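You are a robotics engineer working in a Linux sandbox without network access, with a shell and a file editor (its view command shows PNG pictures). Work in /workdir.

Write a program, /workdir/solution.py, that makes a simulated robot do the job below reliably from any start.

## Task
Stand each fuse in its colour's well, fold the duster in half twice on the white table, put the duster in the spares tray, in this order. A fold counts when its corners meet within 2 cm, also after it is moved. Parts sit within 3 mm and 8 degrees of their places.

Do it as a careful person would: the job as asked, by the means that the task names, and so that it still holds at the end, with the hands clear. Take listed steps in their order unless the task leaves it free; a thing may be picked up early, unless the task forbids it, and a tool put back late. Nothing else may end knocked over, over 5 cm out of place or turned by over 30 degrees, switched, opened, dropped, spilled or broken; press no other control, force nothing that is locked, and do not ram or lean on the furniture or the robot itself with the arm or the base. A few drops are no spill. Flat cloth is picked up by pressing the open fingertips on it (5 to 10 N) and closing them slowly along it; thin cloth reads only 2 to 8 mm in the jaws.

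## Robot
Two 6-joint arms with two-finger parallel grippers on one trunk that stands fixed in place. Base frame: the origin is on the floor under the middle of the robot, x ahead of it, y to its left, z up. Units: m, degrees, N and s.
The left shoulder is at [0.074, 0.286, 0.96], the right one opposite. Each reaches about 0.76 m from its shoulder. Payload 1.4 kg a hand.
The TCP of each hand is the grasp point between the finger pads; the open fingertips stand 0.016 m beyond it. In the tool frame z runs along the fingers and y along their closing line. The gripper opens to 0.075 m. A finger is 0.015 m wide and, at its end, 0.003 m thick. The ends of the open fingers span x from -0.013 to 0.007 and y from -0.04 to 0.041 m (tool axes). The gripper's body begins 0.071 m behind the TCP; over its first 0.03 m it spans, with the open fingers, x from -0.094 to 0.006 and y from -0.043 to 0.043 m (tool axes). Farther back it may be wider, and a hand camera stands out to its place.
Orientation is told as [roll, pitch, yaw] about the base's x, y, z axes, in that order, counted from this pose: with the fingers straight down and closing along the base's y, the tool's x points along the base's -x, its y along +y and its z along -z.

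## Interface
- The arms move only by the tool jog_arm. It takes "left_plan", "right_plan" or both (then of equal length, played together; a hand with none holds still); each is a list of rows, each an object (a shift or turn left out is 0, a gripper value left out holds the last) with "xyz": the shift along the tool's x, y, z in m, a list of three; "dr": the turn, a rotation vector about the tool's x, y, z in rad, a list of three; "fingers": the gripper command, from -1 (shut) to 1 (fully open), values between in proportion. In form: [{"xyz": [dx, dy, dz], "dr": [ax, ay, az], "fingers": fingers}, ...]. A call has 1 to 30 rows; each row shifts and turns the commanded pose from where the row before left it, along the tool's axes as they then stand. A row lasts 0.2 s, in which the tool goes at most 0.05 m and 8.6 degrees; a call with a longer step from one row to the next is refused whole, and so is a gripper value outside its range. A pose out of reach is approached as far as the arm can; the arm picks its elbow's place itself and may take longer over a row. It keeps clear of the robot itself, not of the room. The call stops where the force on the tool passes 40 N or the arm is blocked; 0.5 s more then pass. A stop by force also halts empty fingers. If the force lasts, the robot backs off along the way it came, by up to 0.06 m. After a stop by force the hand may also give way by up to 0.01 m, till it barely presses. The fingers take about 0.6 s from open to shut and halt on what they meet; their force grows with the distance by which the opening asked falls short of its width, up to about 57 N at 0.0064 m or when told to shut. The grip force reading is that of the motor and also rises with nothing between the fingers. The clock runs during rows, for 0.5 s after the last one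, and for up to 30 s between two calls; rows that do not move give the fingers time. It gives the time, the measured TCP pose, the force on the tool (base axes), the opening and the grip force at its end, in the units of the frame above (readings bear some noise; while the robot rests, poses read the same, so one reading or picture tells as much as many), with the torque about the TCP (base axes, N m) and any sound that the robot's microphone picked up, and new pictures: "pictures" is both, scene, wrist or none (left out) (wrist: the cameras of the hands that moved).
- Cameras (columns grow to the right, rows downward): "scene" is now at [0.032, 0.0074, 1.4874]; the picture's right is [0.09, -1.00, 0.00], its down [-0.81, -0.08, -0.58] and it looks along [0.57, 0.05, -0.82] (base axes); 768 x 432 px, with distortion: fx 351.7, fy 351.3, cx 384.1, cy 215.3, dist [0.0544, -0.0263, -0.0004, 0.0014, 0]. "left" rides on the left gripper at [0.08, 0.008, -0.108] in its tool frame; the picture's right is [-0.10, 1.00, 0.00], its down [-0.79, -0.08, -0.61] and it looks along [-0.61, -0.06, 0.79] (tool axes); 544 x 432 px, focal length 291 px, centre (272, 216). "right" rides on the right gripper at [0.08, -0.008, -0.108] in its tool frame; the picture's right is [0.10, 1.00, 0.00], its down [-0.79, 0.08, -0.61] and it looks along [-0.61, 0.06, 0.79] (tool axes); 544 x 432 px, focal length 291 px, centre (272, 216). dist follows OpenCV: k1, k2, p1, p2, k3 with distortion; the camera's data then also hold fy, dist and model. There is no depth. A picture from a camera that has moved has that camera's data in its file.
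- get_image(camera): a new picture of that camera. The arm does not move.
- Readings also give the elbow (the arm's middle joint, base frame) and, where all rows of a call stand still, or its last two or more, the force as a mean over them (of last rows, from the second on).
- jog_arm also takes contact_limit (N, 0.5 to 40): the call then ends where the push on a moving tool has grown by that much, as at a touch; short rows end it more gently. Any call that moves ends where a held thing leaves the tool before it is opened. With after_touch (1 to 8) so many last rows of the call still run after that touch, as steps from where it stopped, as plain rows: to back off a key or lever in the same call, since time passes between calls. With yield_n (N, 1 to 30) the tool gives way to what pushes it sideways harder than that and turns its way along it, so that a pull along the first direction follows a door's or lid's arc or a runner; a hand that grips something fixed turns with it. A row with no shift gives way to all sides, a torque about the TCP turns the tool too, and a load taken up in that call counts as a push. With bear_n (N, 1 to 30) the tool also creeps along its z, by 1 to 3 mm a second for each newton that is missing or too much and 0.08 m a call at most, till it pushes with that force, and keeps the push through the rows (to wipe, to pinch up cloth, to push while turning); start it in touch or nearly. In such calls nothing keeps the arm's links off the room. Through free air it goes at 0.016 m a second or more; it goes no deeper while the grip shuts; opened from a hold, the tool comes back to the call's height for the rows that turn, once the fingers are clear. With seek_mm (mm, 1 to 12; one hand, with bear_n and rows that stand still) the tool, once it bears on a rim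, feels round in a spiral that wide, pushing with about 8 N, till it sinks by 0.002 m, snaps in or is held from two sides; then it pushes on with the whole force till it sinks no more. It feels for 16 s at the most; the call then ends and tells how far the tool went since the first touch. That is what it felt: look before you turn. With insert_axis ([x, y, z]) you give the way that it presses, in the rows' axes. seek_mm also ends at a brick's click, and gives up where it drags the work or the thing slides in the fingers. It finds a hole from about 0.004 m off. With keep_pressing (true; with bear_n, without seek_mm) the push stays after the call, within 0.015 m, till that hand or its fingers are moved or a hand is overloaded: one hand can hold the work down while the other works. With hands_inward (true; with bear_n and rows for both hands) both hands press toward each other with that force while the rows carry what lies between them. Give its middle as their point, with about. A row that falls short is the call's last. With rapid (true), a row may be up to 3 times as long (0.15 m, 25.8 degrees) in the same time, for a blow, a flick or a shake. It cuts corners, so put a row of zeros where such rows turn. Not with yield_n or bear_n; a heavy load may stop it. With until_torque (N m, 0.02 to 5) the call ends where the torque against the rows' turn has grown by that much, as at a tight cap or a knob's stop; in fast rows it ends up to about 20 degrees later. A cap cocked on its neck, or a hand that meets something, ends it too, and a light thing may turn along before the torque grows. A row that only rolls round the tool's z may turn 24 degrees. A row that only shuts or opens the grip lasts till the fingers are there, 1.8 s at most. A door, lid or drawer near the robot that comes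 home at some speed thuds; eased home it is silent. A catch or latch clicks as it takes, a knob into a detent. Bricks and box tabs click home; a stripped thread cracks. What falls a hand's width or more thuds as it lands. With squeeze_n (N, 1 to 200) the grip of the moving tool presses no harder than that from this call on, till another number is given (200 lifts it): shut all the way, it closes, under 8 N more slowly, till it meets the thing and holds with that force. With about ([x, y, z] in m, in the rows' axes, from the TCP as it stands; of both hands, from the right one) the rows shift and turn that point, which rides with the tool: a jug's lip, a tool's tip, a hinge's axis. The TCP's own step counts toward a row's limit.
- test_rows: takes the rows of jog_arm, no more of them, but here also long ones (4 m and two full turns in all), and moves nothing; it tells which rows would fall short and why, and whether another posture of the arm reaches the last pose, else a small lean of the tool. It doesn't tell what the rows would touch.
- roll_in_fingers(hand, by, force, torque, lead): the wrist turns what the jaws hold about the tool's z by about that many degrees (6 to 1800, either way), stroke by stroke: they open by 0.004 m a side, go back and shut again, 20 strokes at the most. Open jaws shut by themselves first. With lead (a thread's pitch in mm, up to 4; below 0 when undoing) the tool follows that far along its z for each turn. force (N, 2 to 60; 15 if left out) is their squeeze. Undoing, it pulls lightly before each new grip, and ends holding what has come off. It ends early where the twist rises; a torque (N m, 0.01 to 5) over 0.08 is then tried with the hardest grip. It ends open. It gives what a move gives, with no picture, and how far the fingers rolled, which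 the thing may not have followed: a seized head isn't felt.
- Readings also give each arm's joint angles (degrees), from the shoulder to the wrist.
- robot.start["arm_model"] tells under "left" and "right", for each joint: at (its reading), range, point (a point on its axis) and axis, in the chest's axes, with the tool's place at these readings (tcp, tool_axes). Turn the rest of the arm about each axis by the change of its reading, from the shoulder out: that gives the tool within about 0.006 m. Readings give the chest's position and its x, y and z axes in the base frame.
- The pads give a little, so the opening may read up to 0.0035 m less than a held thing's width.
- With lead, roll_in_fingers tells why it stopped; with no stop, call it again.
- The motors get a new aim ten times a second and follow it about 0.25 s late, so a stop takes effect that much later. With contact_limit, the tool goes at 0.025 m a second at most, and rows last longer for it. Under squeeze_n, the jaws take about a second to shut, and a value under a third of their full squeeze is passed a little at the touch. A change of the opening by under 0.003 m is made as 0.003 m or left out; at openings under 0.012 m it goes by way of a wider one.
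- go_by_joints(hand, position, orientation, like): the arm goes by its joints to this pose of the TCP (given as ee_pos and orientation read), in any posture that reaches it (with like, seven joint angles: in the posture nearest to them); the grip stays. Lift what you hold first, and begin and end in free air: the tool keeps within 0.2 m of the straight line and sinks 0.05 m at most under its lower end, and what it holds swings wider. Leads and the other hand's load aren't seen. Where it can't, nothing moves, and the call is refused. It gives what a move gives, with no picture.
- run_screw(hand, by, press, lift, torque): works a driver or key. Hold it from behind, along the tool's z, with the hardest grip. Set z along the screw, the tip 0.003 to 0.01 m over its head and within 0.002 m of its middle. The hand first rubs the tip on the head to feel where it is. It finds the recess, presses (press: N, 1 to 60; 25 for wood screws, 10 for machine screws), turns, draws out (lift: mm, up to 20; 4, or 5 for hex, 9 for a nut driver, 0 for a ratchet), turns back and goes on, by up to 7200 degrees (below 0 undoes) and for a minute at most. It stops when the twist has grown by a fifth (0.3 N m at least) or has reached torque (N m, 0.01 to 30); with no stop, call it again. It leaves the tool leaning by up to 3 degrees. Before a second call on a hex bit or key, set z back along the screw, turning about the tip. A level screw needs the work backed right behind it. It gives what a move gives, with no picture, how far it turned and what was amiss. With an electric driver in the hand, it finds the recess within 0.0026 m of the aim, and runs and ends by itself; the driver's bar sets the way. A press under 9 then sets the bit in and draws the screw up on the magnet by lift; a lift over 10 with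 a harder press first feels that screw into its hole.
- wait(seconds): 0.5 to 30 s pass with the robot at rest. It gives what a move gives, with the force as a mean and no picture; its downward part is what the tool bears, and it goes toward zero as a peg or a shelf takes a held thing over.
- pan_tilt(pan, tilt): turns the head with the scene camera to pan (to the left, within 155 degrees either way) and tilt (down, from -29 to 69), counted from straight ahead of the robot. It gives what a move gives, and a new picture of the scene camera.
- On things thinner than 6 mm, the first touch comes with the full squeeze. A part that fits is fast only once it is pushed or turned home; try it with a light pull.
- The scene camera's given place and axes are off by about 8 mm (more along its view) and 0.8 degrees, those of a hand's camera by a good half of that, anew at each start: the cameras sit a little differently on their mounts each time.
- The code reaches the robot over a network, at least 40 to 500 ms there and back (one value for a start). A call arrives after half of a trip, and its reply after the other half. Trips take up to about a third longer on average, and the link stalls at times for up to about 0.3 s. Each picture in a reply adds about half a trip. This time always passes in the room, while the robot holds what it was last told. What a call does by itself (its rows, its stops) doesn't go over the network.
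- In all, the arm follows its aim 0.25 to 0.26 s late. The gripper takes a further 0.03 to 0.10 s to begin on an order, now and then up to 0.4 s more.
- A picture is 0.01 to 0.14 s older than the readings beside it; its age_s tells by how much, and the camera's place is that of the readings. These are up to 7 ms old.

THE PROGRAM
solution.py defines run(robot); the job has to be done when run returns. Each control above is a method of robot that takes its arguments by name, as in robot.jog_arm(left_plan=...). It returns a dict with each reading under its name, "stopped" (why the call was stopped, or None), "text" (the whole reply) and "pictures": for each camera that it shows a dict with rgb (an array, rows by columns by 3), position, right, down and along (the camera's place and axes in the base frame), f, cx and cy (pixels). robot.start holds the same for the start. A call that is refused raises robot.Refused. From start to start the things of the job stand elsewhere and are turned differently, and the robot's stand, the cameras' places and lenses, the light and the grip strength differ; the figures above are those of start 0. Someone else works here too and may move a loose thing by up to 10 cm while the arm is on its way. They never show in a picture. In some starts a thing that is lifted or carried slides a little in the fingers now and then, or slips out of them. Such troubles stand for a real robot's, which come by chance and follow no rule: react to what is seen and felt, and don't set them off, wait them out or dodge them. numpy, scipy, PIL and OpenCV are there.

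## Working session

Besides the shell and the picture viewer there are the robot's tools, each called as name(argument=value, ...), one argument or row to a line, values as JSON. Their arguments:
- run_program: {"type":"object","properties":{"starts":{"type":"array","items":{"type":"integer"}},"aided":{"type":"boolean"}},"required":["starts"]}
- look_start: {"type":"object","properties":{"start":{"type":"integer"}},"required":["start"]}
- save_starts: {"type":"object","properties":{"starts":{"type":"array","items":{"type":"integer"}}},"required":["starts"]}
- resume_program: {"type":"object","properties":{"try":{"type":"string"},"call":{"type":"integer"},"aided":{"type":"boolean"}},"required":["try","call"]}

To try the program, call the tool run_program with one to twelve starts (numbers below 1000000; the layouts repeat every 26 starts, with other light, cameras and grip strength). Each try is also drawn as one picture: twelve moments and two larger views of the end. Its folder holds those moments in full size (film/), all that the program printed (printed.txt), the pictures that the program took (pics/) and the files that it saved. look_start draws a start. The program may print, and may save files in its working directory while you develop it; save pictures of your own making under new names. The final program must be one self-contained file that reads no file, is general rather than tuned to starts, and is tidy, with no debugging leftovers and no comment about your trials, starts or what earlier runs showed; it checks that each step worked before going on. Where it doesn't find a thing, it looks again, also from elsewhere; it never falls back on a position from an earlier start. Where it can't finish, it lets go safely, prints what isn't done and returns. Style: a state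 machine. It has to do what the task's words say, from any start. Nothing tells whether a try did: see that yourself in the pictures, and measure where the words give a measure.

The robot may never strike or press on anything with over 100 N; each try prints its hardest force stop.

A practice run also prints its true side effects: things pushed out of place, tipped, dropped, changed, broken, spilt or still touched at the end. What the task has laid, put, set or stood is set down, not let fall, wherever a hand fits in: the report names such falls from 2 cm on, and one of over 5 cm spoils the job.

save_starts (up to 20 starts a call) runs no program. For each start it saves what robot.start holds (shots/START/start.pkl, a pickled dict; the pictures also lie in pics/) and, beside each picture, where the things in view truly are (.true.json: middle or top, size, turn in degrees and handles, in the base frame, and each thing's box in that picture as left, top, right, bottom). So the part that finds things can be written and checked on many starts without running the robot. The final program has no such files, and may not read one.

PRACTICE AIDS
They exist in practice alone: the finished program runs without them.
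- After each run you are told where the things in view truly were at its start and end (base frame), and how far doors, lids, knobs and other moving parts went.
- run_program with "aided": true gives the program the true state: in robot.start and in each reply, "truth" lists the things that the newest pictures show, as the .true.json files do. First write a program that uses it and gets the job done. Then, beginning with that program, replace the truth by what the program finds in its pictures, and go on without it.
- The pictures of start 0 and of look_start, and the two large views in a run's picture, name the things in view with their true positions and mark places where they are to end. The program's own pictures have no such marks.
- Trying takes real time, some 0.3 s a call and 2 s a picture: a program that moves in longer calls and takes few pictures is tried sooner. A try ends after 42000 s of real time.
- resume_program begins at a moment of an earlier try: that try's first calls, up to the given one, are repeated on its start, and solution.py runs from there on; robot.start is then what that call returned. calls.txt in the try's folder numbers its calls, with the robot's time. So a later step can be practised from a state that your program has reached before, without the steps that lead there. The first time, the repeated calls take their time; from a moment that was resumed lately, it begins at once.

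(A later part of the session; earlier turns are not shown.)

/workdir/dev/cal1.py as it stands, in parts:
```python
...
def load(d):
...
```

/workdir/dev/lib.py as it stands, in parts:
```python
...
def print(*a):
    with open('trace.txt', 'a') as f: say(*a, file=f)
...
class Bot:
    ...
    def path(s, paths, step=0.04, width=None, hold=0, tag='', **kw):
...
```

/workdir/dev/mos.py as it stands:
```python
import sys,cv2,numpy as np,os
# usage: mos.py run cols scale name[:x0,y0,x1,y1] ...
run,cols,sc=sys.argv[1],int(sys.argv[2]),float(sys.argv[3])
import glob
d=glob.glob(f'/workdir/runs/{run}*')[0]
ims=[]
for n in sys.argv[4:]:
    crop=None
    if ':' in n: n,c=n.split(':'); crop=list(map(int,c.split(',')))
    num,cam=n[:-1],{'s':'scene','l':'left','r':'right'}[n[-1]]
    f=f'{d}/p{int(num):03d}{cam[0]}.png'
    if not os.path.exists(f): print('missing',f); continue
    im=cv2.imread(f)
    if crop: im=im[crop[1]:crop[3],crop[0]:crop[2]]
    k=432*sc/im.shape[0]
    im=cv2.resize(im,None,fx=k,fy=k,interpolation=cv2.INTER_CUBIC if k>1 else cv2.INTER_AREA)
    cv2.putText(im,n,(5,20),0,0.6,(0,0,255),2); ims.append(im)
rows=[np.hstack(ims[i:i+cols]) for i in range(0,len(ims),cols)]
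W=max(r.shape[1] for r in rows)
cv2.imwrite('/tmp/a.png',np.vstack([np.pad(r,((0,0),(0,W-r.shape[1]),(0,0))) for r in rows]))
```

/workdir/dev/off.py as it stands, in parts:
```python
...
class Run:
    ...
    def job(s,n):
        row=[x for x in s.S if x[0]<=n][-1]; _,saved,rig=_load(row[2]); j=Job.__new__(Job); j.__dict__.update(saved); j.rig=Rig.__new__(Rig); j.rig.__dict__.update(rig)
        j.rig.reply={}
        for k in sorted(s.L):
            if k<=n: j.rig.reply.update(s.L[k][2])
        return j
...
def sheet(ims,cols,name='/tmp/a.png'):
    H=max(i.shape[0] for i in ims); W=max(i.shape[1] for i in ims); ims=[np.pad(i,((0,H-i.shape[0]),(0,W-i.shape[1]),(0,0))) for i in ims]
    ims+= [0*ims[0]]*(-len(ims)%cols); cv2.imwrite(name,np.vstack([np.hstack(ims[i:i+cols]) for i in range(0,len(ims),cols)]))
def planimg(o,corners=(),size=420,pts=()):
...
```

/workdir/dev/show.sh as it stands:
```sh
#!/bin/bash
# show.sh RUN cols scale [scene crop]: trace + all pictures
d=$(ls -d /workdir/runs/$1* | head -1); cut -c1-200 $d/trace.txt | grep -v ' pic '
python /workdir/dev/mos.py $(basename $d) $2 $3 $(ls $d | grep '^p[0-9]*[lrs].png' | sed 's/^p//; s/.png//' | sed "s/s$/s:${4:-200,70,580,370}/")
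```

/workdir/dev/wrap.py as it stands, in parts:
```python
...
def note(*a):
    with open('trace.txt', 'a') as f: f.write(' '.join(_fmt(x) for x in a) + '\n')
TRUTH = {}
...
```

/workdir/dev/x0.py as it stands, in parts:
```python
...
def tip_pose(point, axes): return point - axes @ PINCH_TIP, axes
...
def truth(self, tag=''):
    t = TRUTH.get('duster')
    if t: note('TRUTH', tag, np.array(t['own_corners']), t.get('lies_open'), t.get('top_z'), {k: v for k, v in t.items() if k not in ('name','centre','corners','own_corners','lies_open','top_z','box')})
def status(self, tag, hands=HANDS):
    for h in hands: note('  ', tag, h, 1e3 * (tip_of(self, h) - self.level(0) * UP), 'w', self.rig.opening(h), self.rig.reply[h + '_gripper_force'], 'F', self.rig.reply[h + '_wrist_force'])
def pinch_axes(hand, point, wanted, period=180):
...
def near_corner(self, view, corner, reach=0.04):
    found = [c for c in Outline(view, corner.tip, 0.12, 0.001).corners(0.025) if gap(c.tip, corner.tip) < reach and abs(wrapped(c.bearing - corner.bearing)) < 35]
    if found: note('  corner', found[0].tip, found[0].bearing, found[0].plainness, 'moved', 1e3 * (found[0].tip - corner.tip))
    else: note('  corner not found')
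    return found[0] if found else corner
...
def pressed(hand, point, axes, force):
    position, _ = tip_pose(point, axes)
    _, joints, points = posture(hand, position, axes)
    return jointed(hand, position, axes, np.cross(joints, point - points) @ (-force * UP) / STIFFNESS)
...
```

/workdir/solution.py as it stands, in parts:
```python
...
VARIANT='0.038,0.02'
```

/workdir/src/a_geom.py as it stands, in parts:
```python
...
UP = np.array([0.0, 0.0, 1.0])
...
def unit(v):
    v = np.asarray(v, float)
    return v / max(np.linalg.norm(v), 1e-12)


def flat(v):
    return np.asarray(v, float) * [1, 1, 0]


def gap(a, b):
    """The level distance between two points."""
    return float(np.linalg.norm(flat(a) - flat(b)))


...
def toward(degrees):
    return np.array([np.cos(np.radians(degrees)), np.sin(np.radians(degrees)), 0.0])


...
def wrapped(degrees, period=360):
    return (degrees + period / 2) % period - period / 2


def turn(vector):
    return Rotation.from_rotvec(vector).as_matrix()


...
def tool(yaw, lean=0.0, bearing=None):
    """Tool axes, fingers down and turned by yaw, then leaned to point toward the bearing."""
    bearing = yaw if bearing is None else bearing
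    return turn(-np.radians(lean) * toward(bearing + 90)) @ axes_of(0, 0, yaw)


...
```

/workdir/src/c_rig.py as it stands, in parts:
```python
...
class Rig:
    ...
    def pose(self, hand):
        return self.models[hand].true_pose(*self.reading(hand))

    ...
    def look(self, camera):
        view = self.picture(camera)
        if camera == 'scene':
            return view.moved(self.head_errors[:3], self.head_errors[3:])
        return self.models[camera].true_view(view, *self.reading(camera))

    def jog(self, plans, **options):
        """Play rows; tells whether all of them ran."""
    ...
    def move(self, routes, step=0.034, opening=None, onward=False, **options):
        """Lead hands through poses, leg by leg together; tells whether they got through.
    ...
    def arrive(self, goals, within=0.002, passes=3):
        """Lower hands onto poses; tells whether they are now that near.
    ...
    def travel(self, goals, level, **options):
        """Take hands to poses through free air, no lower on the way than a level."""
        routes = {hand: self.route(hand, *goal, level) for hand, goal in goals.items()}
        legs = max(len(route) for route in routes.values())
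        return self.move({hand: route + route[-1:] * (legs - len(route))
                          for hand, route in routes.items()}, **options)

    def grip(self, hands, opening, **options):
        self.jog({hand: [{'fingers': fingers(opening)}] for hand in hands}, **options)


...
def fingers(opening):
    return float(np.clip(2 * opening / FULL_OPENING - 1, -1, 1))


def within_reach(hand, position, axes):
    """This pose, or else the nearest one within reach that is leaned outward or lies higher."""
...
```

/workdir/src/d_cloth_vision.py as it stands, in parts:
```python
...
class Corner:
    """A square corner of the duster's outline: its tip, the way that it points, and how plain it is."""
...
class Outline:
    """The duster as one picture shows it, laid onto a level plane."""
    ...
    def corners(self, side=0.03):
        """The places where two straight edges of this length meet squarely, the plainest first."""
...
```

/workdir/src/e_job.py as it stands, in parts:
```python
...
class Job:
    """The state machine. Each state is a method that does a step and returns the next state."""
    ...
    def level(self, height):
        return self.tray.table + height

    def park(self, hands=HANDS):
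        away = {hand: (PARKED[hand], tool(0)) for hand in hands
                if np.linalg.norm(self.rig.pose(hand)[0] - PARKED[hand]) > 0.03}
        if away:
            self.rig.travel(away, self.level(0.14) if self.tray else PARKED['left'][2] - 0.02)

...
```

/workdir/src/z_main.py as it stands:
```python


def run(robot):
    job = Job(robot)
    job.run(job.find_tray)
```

View /workdir/runs/021_start10/film.png

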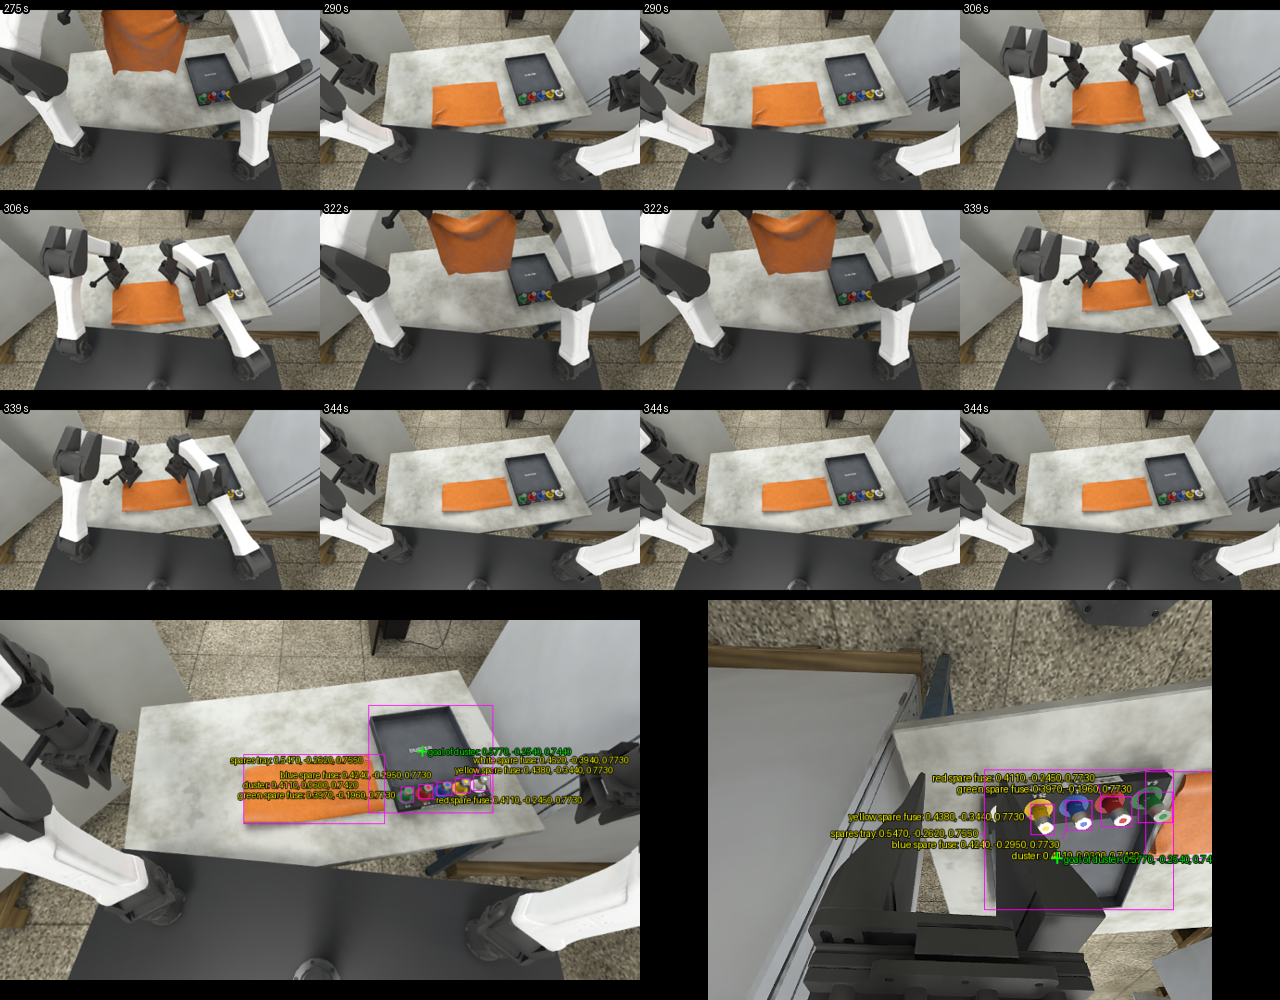

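```bash
cd /workdir && cat > dev/x7.py <<'EOF'
def quad(self, view, middle):
    o = Outline(view, middle)
    (cx, cy), (w, h), a = cv2.minAreaRect(o.rim[:, :2].astype(np.float32))
    b = wrapped(a - self.bench[1], 90) + self.bench[1]
    u, v = o.rim @ toward(b), o.rim @ toward(b + 90)
    c = {}
    for name, su, sv in (('fl', 1, 1), ('fr', 1, -1), ('nl', -1, 1), ('nr', -1, -1)):
        c[name] = o.rim[np.argmax(su * u + sv * v)]
    note('quad', b, np.ptp(u), np.ptp(v), o.area, c)
    return b, c
def second(self):
    rig = self.rig
    share, inset, height = eval(VARIANT)
    b, c = quad(self, rig.look('scene'), self.tray.point(0.1, 0.45)); truth(self)
    h = 'left'
    # own look at both ends
    for end, sv in (('r', -1), ('l', 1)):
        mid = (c['f' + end] + c['n' + end]) / 2
        rig.travel({h: within_reach(h, *tip_pose(mid + 0.11 * UP - 0.03 * toward(b), tool(b)))}, self.level(0.1), opening=0.05)
        view = rig.look(h)
        k = near_corner(self, view, Corner(c['f' + end], b + 45 * sv))
        shift = k.tip - c['f' + end]
        c['f' + end] = k.tip; c['n' + end] = c['n' + end] + shift
    edge = c['fl'] + share * (c['nl'] - c['fl'])
    point = edge - 0.018 * toward(b + 90)
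    axes = turn(np.radians(3) * toward(b + 180)) @ pinch_axes(h, point, b, 180)
    goal = tip_pose(point + 0.014 * UP, axes)
    rig.move({h: [goal]}, step=0.015); rig.arrive({h: goal}, passes=1)
    rig.look(h)
    rig.move({h: [tip_pose(point, axes), pressed(h, point, axes, 4)]}, step=0.006, onward=True)
    status(self, 'pressed', [h])
    rig.jog({h: [{'fingers': fingers(w)} for w in (0.042, 0.034, 0.026, 0.018, 0)]})
    status(self, 'closed', [h]); rig.look(h); truth(self)
    rig.move({h: [tip_pose(point + 0.03 * UP - 0.005 * toward(b + 90), axes)]}, step=0.012, onward=True)
    status(self, 'lifted', [h]); rig.look(h); rig.look('scene'); truth(self)
    land = c['fr'] + share * (c['nr'] - c['fr']) + inset * toward(b + 90)
    start = edge - 0.04 * toward(b + 90)
    hinge, r, d = (start + land) / 2, gap(start, land) / 2, unit(flat(land - start))
    arc = [within_reach(h, *tip_pose(hinge - r * np.cos(a) * d + 0.8 * r * np.sin(a) * UP, tool(b))) for a in np.radians([30, 50, 70, 90, 110, 130, 150])]
    rig.move({h: arc[:4]}, step=0.015); rig.look('scene'); rig.look(h); truth(self, 'top')
    rig.move({h: arc[4:] + [within_reach(h, *tip_pose(land + height * UP, tool(b)))]}, step=0.015); status(self, 'aimed', [h]); note(land)
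    rig.look('scene'); rig.look(h); truth(self, 'aimed')
    p, a = rig.pose(h)
    rig.move({h: [within_reach(h, p + 0.015 * d + 0.006 * UP, a), within_reach(h, p + 0.04 * d + 0.06 * UP, a)]}, step=0.007, opening=0.04)
    rig.look(h); self.park(); rig.look('scene'); truth(self, 'free')
    return self.third
def third(self): return None
Job.second, Job.third = second, third
EOF
python dev/build.py resume=021_start10:second extra=x0,x1,x2,x4,x7 v=0.45,0.04,0.02
```

```text
resume runs/021_start10 call 190 second
1428 lines
```

resume_program(
  try="runs/021_start10",
  call=190,
  aided=true,
)

```text
start 10: the program ran to its end; ended at 381 s after 24 calls; force stops 0; side effects: none; picture: runs/022_start10/film.png
truly, at the start (base frame, m): green spare fuse middle [0.333, -0.297, 0.769], turned -60.0 degrees; red spare fuse middle [0.296, -0.118, 0.769], turned -77.0 degrees; blue spare fuse middle [0.362, -0.415, 0.769], turned -109.0 degrees; yellow spare fuse middle [0.31, -0.249, 0.769], turned -71.0 degrees; white spare fuse middle [0.34, -0.364, 0.769], turned -54.0 degrees; duster middle [0.413, 0.233, 0.762], its own corners [[0.342, 0.309, 0.741], [0.342, 0.179, 0.768], [0.41, 0.129, 0.741], [0.502, 0.366, 0.741]], 29% lying open; white table top [0.501, 0.037, 0.74], turned -75.0 degrees; spares tray top [0.577, -0.254, 0.744], turned -75.0 degrees; spares tray middle [0.547, -0.262, 0.755], turned -75.0 degrees
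truly, at the end (base frame, m): green spare fuse middle [0.397, -0.196, 0.773], turned -30.0 degrees; red spare fuse middle [0.411, -0.245, 0.773], turned -77.0 degrees; blue spare fuse middle [0.424, -0.295, 0.773], turned -79.0 degrees; yellow spare fuse middle [0.438, -0.344, 0.773], turned -70.0 degrees; white spare fuse middle [0.452, -0.394, 0.773], turned -53.0 degrees; duster middle [0.439, -0.035, 0.746], its own corners [[0.557, -0.117, 0.746], [0.532, -0.089, 0.742], [0.54, -0.086, 0.741], [0.51, -0.081, 0.782]], 26% lying open; white table top [0.501, 0.037, 0.74], turned -75.0 degrees; spares tray top [0.577, -0.254, 0.744], turned -75.0 degrees; spares tray middle [0.547, -0.262, 0.755], turned -75.0 degrees
Not done: fold the duster twice; put the duster in the tray
```

```bash
cd /workdir && dev/show.sh 022 4 0.72 280,120,600,360
```

```text
#190 t=344 second
quad 10.87 0.1965 0.3892 0.07229 {fl: [0.4717 0.251 0.738], fr: [0.5452 -0.1075 0.738], nl: [0.2992 0.2285 0.738], nr: [0.3652 -0.151 0.738]}
TRUTH  [[0.46 0.253 0.741] [0.526 -0.102 0.743] [0.544 -0.1 0.742] [0.45 0.258 0.741]] 0.51 0.759 {}
  corner not found
  corner [0.4688 0.2464 0.738] 50.64 0.3023 moved [-2.8404 -4.6294 0]
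  axes left 10 0 wanted 10.87
   arrive {left: [0.1127 0.1637 -1.2868]} ([0.1 -0.1 0.2])
   pressed left [394.329 219.339 1.8125] w 0.0499 0.1 F (-0.9, -1.9, 6.6)
   closed left [393.784 217.212 1.5174] w 0.0044 45 F (0.7, -0.6, 12.6)
TRUTH  [[0.443 0.26 0.757] [0.523 -0.088 0.743] [0.54 -0.086 0.742] [0.437 0.249 0.748]] 0.48 0.77 {}
   lifted left [396.84 210.525 29.2572] w 0.0043 44.5 F (0.3, -0.3, -0.8)
TRUTH  [[0.449 0.255 0.78] [0.522 -0.088 0.743] [0.54 -0.086 0.742] [0.437 0.25 0.771]] 0.48 0.792 {}
TRUTH top [[0.487 0.099 0.879] [0.522 -0.088 0.743] [0.54 -0.087 0.742] [0.464 0.094 0.854]] 0.3 0.881 {}
   aimed left [460.864 -89.0887 22.3898] w 0.0043 44.6 F (-1.4, 1.7, 0.6)
[0.4566 -0.0878 0.738]
TRUTH aimed [[0.52 -0.037 0.787] [0.523 -0.089 0.743] [0.54 -0.087 0.741] [0.5 -0.045 0.766]] 0.24 0.79 {}
TRUTH free [[0.557 -0.117 0.746] [0.532 -0.089 0.742] [0.54 -0.086 0.741] [0.51 -0.081 0.782]] 0.26 0.782 {}
#214 t=381 third
```

View /tmp/a.png

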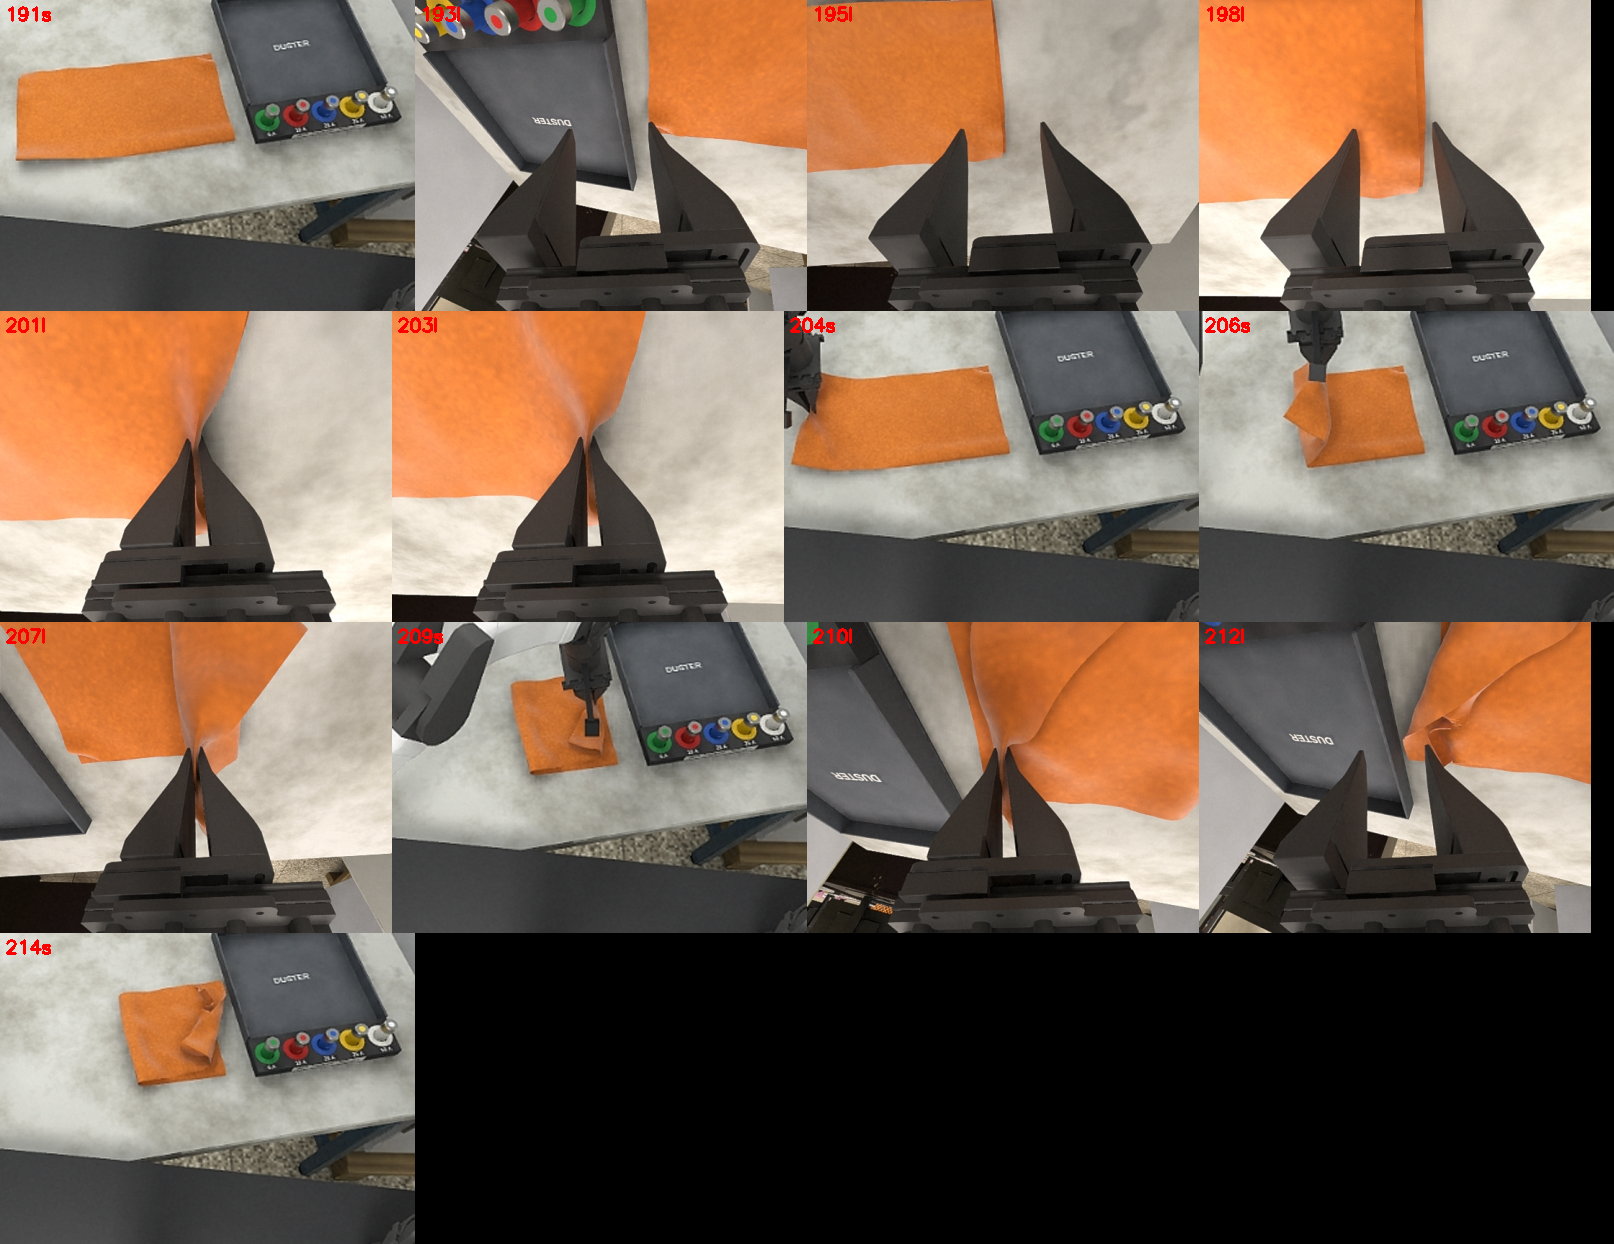

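```bash
cd /workdir
cat > dev/x8.py <<'EOF'
def second(self):
    rig = self.rig; h = 'left'
    mode, opening, inset, lean, back = eval(VARIANT)
    b, c = quad(self, rig.look('scene'), self.tray.point(0.1, 0.45))
    if mode == 'centre':
        point = np.mean(list(c.values()), 0); axes = tool(b)
    else:
        axes = turn(np.radians(3) * toward(b + 135)) @ tool(b - 45)
        rig.travel({h: tip_pose(c['fl'] + 0.06 * UP - inset * toward(b + 45), axes)}, self.level(0.1), opening=opening)
        k = near_corner(self, rig.look(h), Corner(c['fl'], b + 45)); point = k.tip - inset * toward(b + 45)
    goal = tip_pose(point + 0.02 * UP, axes)
    rig.travel({h: goal}, self.level(0.06), opening=opening); rig.arrive({h: goal}, passes=1)
    rig.move({h: [tip_pose(point, axes), pressed(h, point, axes, 4)]}, step=0.006, onward=True)
    rig.jog({h: [{'fingers': fingers(w)} for w in (*np.arange(opening - 0.008, 0.015, -0.008), 0)]})
    status(self, 'closed', [h]); rig.look(h); truth(self)
    d = toward(b - 90)
    if mode == 'centre':
        rig.move({h: [tip_pose(point + 0.19 * UP, axes)]}, step=0.012, onward=True)
        status(self, 'lifted', [h]); rig.look(h); rig.look('scene'); truth(self)
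        rig.move({h: [tip_pose(point + 0.17 * UP - 0.02 * d, axes), tip_pose(point + 0.08 * UP - 0.14 * d, axes), tip_pose(point + 0.012 * UP - 0.22 * d, axes)]}, step=0.012)
        rig.look(h); rig.look('scene'); truth(self); rig.grip([h], 0.05); rig.shift(h, 0.08 * UP)
    else:
        land = c['fr'] - back * toward(b - 45)
        start = point - 0.02 * toward(b + 45)
        hinge, r = (start + land) / 2, gap(start, land) / 2; d = unit(flat(land - start))
        def ax(s): return tool(b - 45 + 90 * s, lean * s, b + 135)
        arc = [within_reach(h, *tip_pose(hinge - r * np.cos(a) * d + 0.85 * r * np.sin(a) * UP, ax(a / np.pi))) for a in np.radians([15, 30, 50, 70, 90, 110, 130, 150])]
        rig.move({h: arc[:5]}, step=0.015, onward=True); rig.look('scene'); truth(self, 'top')
        rig.move({h: arc[5:] + [within_reach(h, *tip_pose(land + 0.02 * UP, ax(1)))]}, step=0.015); status(self, 'aimed', [h]); note(land)
        rig.look('scene'); rig.look(h); truth(self, 'aimed')
        p, a = rig.pose(h); o = toward(b - 45)
        rig.move({h: [within_reach(h, p + 0.015 * o + 0.006 * UP, a), within_reach(h, p + 0.04 * o + 0.06 * UP, a)]}, step=0.007, opening=0.03)
    rig.look(h); self.park(); rig.look('scene'); truth(self, 'free')
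    return self.third
Job.second = second
EOF
python dev/build.py resume=021_start10:second extra=x0,x1,x2,x4,x7,x8 v="'corner',0.036,0.012,0,0.03"
```

```text
resume runs/021_start10 call 190 second
1464 lines
```

resume_program(
  try="runs/021_start10",
  call=190,
  aided=true,
)

```text
start 10: the program ran to its end; ended at 382 s after 17 calls; force stops 0; side effects: none; picture: runs/023_start10/film.png
truly, at the start (base frame, m): green spare fuse middle [0.333, -0.297, 0.769], turned -60.0 degrees; red spare fuse middle [0.296, -0.118, 0.769], turned -77.0 degrees; blue spare fuse middle [0.362, -0.415, 0.769], turned -109.0 degrees; yellow spare fuse middle [0.31, -0.249, 0.769], turned -71.0 degrees; white spare fuse middle [0.34, -0.364, 0.769], turned -54.0 degrees; duster middle [0.413, 0.233, 0.762], its own corners [[0.342, 0.309, 0.741], [0.342, 0.179, 0.768], [0.41, 0.129, 0.741], [0.502, 0.366, 0.741]], 29% lying open; white table top [0.501, 0.037, 0.74], turned -75.0 degrees; spares tray top [0.577, -0.254, 0.744], turned -75.0 degrees; spares tray middle [0.547, -0.262, 0.755], turned -75.0 degrees
truly, at the end (base frame, m): green spare fuse middle [0.397, -0.196, 0.773], turned -30.0 degrees; red spare fuse middle [0.411, -0.245, 0.773], turned -77.0 degrees; blue spare fuse middle [0.424, -0.295, 0.773], turned -79.0 degrees; yellow spare fuse middle [0.438, -0.344, 0.773], turned -70.0 degrees; white spare fuse middle [0.452, -0.394, 0.773], turned -53.0 degrees; duster middle [0.455, 0.014, 0.748], its own corners [[0.529, -0.113, 0.759], [0.534, -0.091, 0.743], [0.543, -0.09, 0.741], [0.495, 0.231, 0.741]], 36% lying open; white table top [0.501, 0.037, 0.74], turned -75.0 degrees; spares tray top [0.577, -0.254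, 0.744], turned -75.0 degrees; spares tray middle [0.547, -0.262, 0.755], turned -75.0 degrees
Not done: fold the duster twice; put the duster in the tray
```

```bash
cd /workdir && dev/show.sh 023 4 0.6 280,120,600,360; cp /tmp/a.png /tmp/b.png; python dev/build.py resume=021_start10:second extra=x0,x1,x2,x4,x7,x8 v="'centre',0.06,0.012,0,0.03"
```

```text
#190 t=344 second
quad 10.87 0.1965 0.3892 0.07228 {fl: [0.4717 0.251 0.738], fr: [0.5452 -0.1075 0.738], nl: [0.2992 0.2285 0.738], nr: [0.3652 -0.151 0.738]}
  corner [0.4671 0.2398 0.738] 42.89 0.1767 moved [-4.531 -11.2443 0]
   arrive {left: [-0.3837 -1.58 -2.146]} ([0.2 0.1 0.1])
   closed left [457.358 227.258 1.1969] w 0.0029 8.1 F (-1.8, -0.7, 7.4)
TRUTH  [[0.448 0.238 0.742] [0.526 -0.09 0.743] [0.544 -0.09 0.741] [0.451 0.254 0.741]] 0.5 0.759 {}
TRUTH top [[0.476 0.071 0.863] [0.526 -0.09 0.743] [0.544 -0.09 0.741] [0.459 0.267 0.741]] 0.44 0.877 {}
   aimed left [523.017 -95.304 26.6743] w 0.0026 6.7 F (-0.4, 1.2, 0.2)
[0.5203 -0.0907 0.738]
TRUTH aimed [[0.523 -0.086 0.77] [0.534 -0.091 0.743] [0.544 -0.09 0.741] [0.495 0.23 0.741]] 0.35 0.787 {}
TRUTH free [[0.529 -0.113 0.759] [0.534 -0.091 0.743] [0.543 -0.09 0.741] [0.495 0.231 0.741]] 0.36 0.786 {}
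#207 t=382 third
resume runs/021_start10 call 190 second
1464 lines
```

resume_program(
  try="runs/021_start10",
  call=190,
  aided=true,
)

```text
start 10: the program ran to its end; ended at 373 s after 17 calls; force stops 0; side effects: none; picture: runs/024_start10/film.png
truly, at the start (base frame, m): green spare fuse middle [0.333, -0.297, 0.769], turned -60.0 degrees; red spare fuse middle [0.296, -0.118, 0.769], turned -77.0 degrees; blue spare fuse middle [0.362, -0.415, 0.769], turned -109.0 degrees; yellow spare fuse middle [0.31, -0.249, 0.769], turned -71.0 degrees; white spare fuse middle [0.34, -0.364, 0.769], turned -54.0 degrees; duster middle [0.413, 0.233, 0.762], its own corners [[0.342, 0.309, 0.741], [0.342, 0.179, 0.768], [0.41, 0.129, 0.741], [0.502, 0.366, 0.741]], 29% lying open; white table top [0.501, 0.037, 0.74], turned -75.0 degrees; spares tray top [0.577, -0.254, 0.744], turned -75.0 degrees; spares tray middle [0.547, -0.262, 0.755], turned -75.0 degrees
truly, at the end (base frame, m): green spare fuse middle [0.397, -0.196, 0.773], turned -30.0 degrees; red spare fuse middle [0.411, -0.245, 0.773], turned -77.0 degrees; blue spare fuse middle [0.424, -0.295, 0.773], turned -79.0 degrees; yellow spare fuse middle [0.438, -0.344, 0.773], turned -70.0 degrees; white spare fuse middle [0.452, -0.394, 0.773], turned -53.0 degrees; duster middle [0.383, 0.208, 0.746], its own corners [[0.497, 0.189, 0.741], [0.483, 0.141, 0.742], [0.502, 0.15, 0.743], [0.478, 0.147, 0.741]], 27% lying open; white table top [0.501, 0.037, 0.74], turned -75.0 degrees; spares tray top [0.577, -0.254, 0.744], turned -75.0 degrees; spares tray middle [0.547, -0.262, 0.755], turned -75.0 degrees
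Not done: fold the duster twice; put the duster in the tray
```

```bash
cd /workdir && dev/show.sh 024 4 0.6 200,120,520,360; python -c "
import cv2,numpy as np
a,b=cv2.imread('/tmp/b.png'),cv2.imread('/tmp/a.png'); W=max(a.shape[1],b.shape[1])
cv2.imwrite('/tmp/a.png',np.vstack([np.pad(i,((0,0),(0,W-i.shape[1]),(0,0))) for i in (a,b)]))"
```

```text
#190 t=344 second
quad 10.87 0.1965 0.3892 0.07228 {fl: [0.4717 0.251 0.738], fr: [0.5452 -0.1075 0.738], nl: [0.2992 0.2285 0.738], nr: [0.3652 -0.151 0.738]}
   arrive {left: [1.6007 1.0206 -0.6725]} ([-0.6 0.6 0.2])
   closed left [419.479 58.7766 2.3633] w 0.0032 53.5 F (-1.3, -0.1, 7.7)
TRUTH  [[0.475 0.224 0.741] [0.524 -0.075 0.743] [0.541 -0.074 0.741] [0.458 0.237 0.741]] 0.44 0.773 {}
  #197 ! left hand out of reach, approached as far as the arm can: row 17 (row 17: joint 4 at its end (1 is at the shoulder); short by 0.008 m and 0.0 degrees)
   lifted left [420.506 56.7264 178.392] w 0.0032 52.8 F (-0.2, 0.7, -0.6)
TRUTH  [[0.505 0.108 0.778] [0.489 0.077 0.759] [0.504 0.092 0.751] [0.494 0.088 0.754]] 0.09 0.94 {}
TRUTH  [[0.497 0.189 0.741] [0.483 0.142 0.742] [0.502 0.15 0.743] [0.477 0.147 0.741]] 0.26 0.775 {}
TRUTH free [[0.497 0.189 0.741] [0.483 0.141 0.742] [0.502 0.15 0.743] [0.478 0.147 0.741]] 0.27 0.771 {}
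#207 t=372 third
```

View /tmp/a.png

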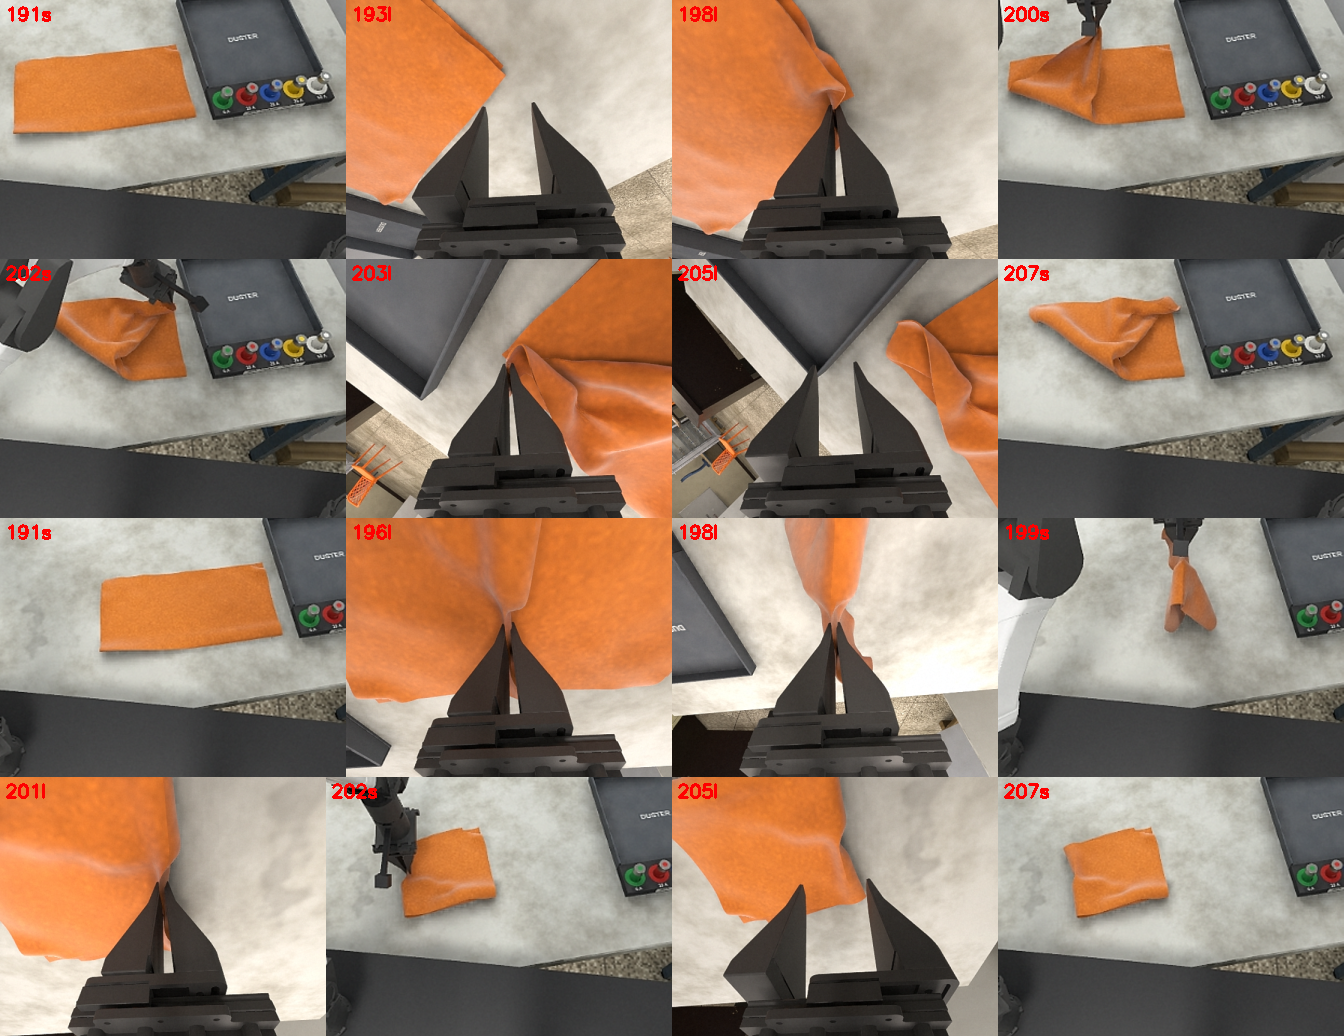

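```bash
cd /workdir && grep -n "TRUTH\|closed\|aim \|pic s" runs/018_start10/trace.txt | cut -c1-170 | head -14; python - <<'EOF'
import sys; sys.path.insert(0,'dev')
from off import *
import json,glob
for s in range(26):
    t={x['name']:x for x in json.load(open(glob.glob(f'shots/{s}/pics/*scene.true.json')[0]))} if False else None
    break
r=Run('018_start10')
n=[k for k in r.L if r.L[k][0]=='get_image' and 'scene' in r.L[k][2]['pictures']]
print(n)
ims=[]
for k in n[:2]:
    j=r.job(k); o=Outline(r.view(k),j.tray.point(0.1,0.4),0.45,0.001); ims.append(planimg(o,o.corners(),560))
sheet(ims,2)
EOF
ls shots/0 shots/0/pics; head -c 900 shots/0/pics/*scene*.true.json
```

```text
5:  #164 pic scene
6:TRUTH  [[0.434 0.313 0.741] [0.507 -0.05 0.741] [0.349 -0.101 0.755] [0.298 0.25 0.742]] 0.7 0.763 {}
15:  aim left [431.458 280.613 737.994]
16:  aim right [488.626 -43.048 737.994]
20:   closed left [429.058 276.342 0.8011] w 0 5.7 F (0.8, -1.1, 10.3)
21:   closed right [474.721 -37.8208 -2.0709] w 0.0023 52.6 F (-1, 0.7, 9.6)
[164]
shots/0:
pics
start.pkl

shots/0/pics:
000_left.json
000_left.png
000_left.true.json
000_right.json
000_right.png
000_right.true.json
000_scene.json
000_scene.png
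000_scene.true.json
{"time_s": 0.0, "things": [{"name": "green spare fuse", "centre": [0.397, -0.263, 0.769], "size": [0.022, 0.022, 0.058], "yaw": -96.0, "tilt": 0, "foot_top_z": [0.74, 0.798], "box": [515, 269, 533, 289]}, {"name": "red spare fuse", "centre": [0.496, -0.064, 0.769], "size": [0.022, 0.022, 0.058], "yaw": -45.0, "tilt": 0, "foot_top_z": [0.74, 0.798], "box": [429, 224, 441, 244]}, {"name": "blue spare fuse", "centre": [0.402, -0.377, 0.769], "size": [0.022, 0.022, 0.058], "yaw": -85.0, "tilt": 0, "foot_top_z": [0.74, 0.798], "box": [566, 272, 589, 292]}, {"name": "yellow spare fuse", "centre": [0.382, -0.162, 0.769], "size": [0.022, 0.022, 0.058], "yaw": -106.0, "tilt": 0, "foot_top_z": [0.74, 0.798], "box": [470, 271, 486, 290]}, {"name": "white spare fuse", "centre": [0.405, -0.336, 0.769], "size": [0.022, 0.022, 0.058], "yaw": -78.0, "tilt": 0, "foot_top_z": [0.74, 0.798], "box": [547, 2
```

View /tmp/a.png

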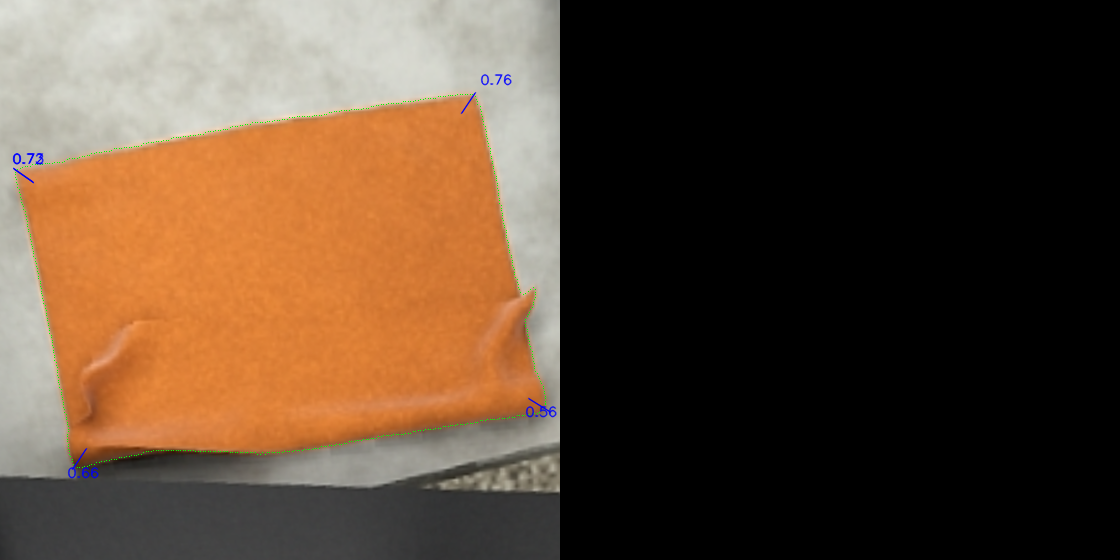

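```bash
cd /workdir && cat > dev/x8.py <<'EOF'
def spread_of():
    c = np.array(TRUTH['duster']['own_corners']); return 1e3 * max(np.linalg.norm(a - b) for a in c for b in c)
def second(self):
    rig = self.rig; h = 'left'
    V = dict(mode='edge', along=0.025, opening=0.05, inset=0.018, back=0.04, rise=0.9, low=0.012, force=4); V.update(eval('dict(%s)' % VARIANT)); globals().update({'v_' + k: x for k, x in V.items()})
    b, c = quad(self, rig.look('scene'), self.tray.point(0.1, 0.45))
    d = toward(b - 90); fwd = toward(b)
    if v_mode == 'centre':
        point = (c['fl'] + c['fr']) / 2 - v_along * fwd; axes = tool(b)
    else:
        axes = turn(np.radians(3) * toward(b + 180)) @ tool(b)
        point = c['fl'] - 0.003 * toward(b + 90) - v_along * fwd + v_inset * d
    goal = tip_pose(point + 0.02 * UP, axes)
    rig.travel({h: goal}, self.level(0.06), opening=v_opening); rig.arrive({h: goal}, passes=1)
    rig.move({h: [tip_pose(point, axes), pressed(h, point, axes, v_force)]}, step=0.006, onward=True)
    rig.jog({h: [{'fingers': fingers(w)} for w in (*np.arange(v_opening - 0.008, 0.015, -0.008), 0)]})
    status(self, 'closed', [h])
    if v_mode == 'centre':
        rig.move({h: [within_reach(h, *tip_pose(point + z * UP, axes)) for z in (0.08, 0.14, 0.185)]}, step=0.012, onward=True)
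        rig.look('scene'); truth(self)
        rig.move({h: [within_reach(h, *tip_pose(point + z * UP - s * d, axes)) for z, s in ((0.17, 0.03), (0.08, 0.16), (0.03, 0.24), (0.012, 0.26))]}, step=0.012)
        rig.look('scene'); truth(self); rig.grip([h], 0.05); rig.shift(h, 0.08 * UP)
    else:
        land = c['fr'] - v_along * fwd - v_back * d + 0.014 * toward(b + 90)
        start = point + 0.02 * d
        hinge, r = (start + land) / 2, gap(start, land) / 2; e = unit(flat(land - start))
        arc = [within_reach(h, *tip_pose(hinge - r * np.cos(a) * e + v_rise * r * np.sin(a) * UP, tool(b))) for a in np.radians([15, 30, 50, 70, 90, 110, 130, 150])]
        rig.move({h: arc[:5]}, step=0.015, onward=True); rig.look('scene')
        rig.move({h: arc[5:] + [within_reach(h, *tip_pose(land + v_low * UP, tool(b)))]}, step=0.015)
        rig.look(h); truth(self, 'aimed')
        rig.move({h: [within_reach(h, *tip_pose(land + v_low * UP + s * d, tool(b))) for s in (0.01, 0.03, 0.05)]}, step=0.007, opening=0.02)
        rig.look(h); rig.shift(h, 0.07 * UP)
    self.park(); rig.look('scene'); truth(self, 'free'); note('spread', spread_of())
    return None
Job.second = second
EOF
cat > dev/cmp.sh <<'EOF'
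#!/bin/bash
# cmp.sh scale crop RUN...: one row of pictures per run + truth lines
sc=$1; crop=$2; shift; shift; i=0
for r in "$@"; do d=$(ls -d /workdir/runs/$r* | head -1); echo "== $r"; grep -h "TRUTH\|closed\|spread\|!\|Trace\|Error" $d/trace.txt | cut -c1-150
python /workdir/dev/mos.py $(basename $d) 9 $sc $(ls $d | grep '^p[0-9]*[lrs].png' | tail -n +${SKIP:-2} | sed 's/^p//; s/.png//' | sed "s/s$/s:$crop/"); cp /tmp/a.png /tmp/row$i.png; i=$((i+1)); done
python -c "
import cv2,numpy as np
r=[cv2.imread(f'/tmp/row{k}.png') for k in range($i)]; W=max(a.shape[1] for a in r)
cv2.imwrite('/tmp/a.png',np.vstack([np.pad(i,((0,0),(0,W-i.shape[1]),(0,0))) for i in r]))"
EOF
chmod +x dev/cmp.sh; python dev/build.py resume=021_start10:second extra=x0,x1,x2,x4,x7,x8 v="mode='edge',along=0.03"
```

```text
resume runs/021_start10 call 190 second
1464 lines
```

resume_program(
  try="runs/021_start10",
  call=190,
  aided=true,
)

```text
start 10: the program ran to its end; ended at 344 s after 0 calls; force stops 0; side effects: none; picture: runs/025_start10/film.png
truly, at the start (base frame, m): green spare fuse middle [0.333, -0.297, 0.769], turned -60.0 degrees; red spare fuse middle [0.296, -0.118, 0.769], turned -77.0 degrees; blue spare fuse middle [0.362, -0.415, 0.769], turned -109.0 degrees; yellow spare fuse middle [0.31, -0.249, 0.769], turned -71.0 degrees; white spare fuse middle [0.34, -0.364, 0.769], turned -54.0 degrees; duster middle [0.413, 0.233, 0.762], its own corners [[0.342, 0.309, 0.741], [0.342, 0.179, 0.768], [0.41, 0.129, 0.741], [0.502, 0.366, 0.741]], 29% lying open; white table top [0.501, 0.037, 0.74], turned -75.0 degrees; spares tray top [0.577, -0.254, 0.744], turned -75.0 degrees; spares tray middle [0.547, -0.262, 0.755], turned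 -75.0 degrees
truly, at the end (base frame, m): green spare fuse middle [0.397, -0.196, 0.773], turned -30.0 degrees; red spare fuse middle [0.411, -0.245, 0.773], turned -77.0 degrees; blue spare fuse middle [0.424, -0.295, 0.773], turned -79.0 degrees; yellow spare fuse middle [0.438, -0.344, 0.773], turned -70.0 degrees; white spare fuse middle [0.452, -0.394, 0.773], turned -53.0 degrees; duster middle [0.411, 0.06, 0.742], its own corners [[0.46, 0.253, 0.741], [0.526, -0.102, 0.743], [0.544, -0.1, 0.742], [0.45, 0.258, 0.741]], 51% lying open; white table top [0.501, 0.037, 0.74], turned -75.0 degrees; spares tray top [0.577, -0.254, 0.744], turned -75.0 degrees; spares tray middle [0.547, -0.262, 0.755], turned -75.0 degrees
CRASH NameError("name 'mode' is not defined")
```

```bash
cd /workdir && python dev/build.py resume=021_start10:second extra=x0,x1,x2,x4,x7,x8 v="mode='centre',along=0.055,opening=0.06,force=7"
```

```text
resume runs/021_start10 call 190 second
1464 lines
```

resume_program(
  try="runs/021_start10",
  call=190,
  aided=true,
)

```text
start 10: the program ran to its end; ended at 344 s after 0 calls; force stops 0; side effects: none; picture: runs/026_start10/film.png
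truly, at the start (base frame, m): green spare fuse middle [0.333, -0.297, 0.769], turned -60.0 degrees; red spare fuse middle [0.296, -0.118, 0.769], turned -77.0 degrees; blue spare fuse middle [0.362, -0.415, 0.769], turned -109.0 degrees; yellow spare fuse middle [0.31, -0.249, 0.769], turned -71.0 degrees; white spare fuse middle [0.34, -0.364, 0.769], turned -54.0 degrees; duster middle [0.413, 0.233, 0.762], its own corners [[0.342, 0.309, 0.741], [0.342, 0.179, 0.768], [0.41, 0.129, 0.741], [0.502, 0.366, 0.741]], 29% lying open; white table top [0.501, 0.037, 0.74], turned -75.0 degrees; spares tray top [0.577, -0.254, 0.744], turned -75.0 degrees; spares tray middle [0.547, -0.262, 0.755], turned -75.0 degrees
truly, at the end (base frame, m): green spare fuse middle [0.397, -0.196, 0.773], turned -30.0 degrees; red spare fuse middle [0.411, -0.245, 0.773], turned -77.0 degrees; blue spare fuse middle [0.424, -0.295, 0.773], turned -79.0 degrees; yellow spare fuse middle [0.438, -0.344, 0.773], turned -70.0 degrees; white spare fuse middle [0.452, -0.394, 0.773], turned -53.0 degrees; duster middle [0.411, 0.06, 0.742], its own corners [[0.46, 0.253, 0.741], [0.526, -0.102, 0.743], [0.544, -0.1, 0.742], [0.45, 0.258, 0.741]], 51% lying open; white table top [0.501, 0.037, 0.74], turned -75.0 degrees; spares tray top [0.577, -0.254, 0.744], turned -75.0 degrees; spares tray middle [0.547, -0.262, 0.755], turned -75.0 degrees
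CRASH NameError("name 'mode' is not defined")
```

```bash
cd /workdir && dev/cmp.sh 0.7 220,130,500,350 025 026
```

```text
== 025
Traceback (most recent call last):
NameError: name 'mode' is not defined
== 026
Traceback (most recent call last):
NameError: name 'mode' is not definedTraceback (most recent call last):
  File "/workdir/dev/mos.py", line 19, in <module>
    W=max(r.shape[1] for r in rows)
ValueError: max() iterable argument is empty
Traceback (most recent call last):
  File "/workdir/dev/mos.py", line 19, in <module>
    W=max(r.shape[1] for r in rows)
ValueError: max() iterable argument is empty
```

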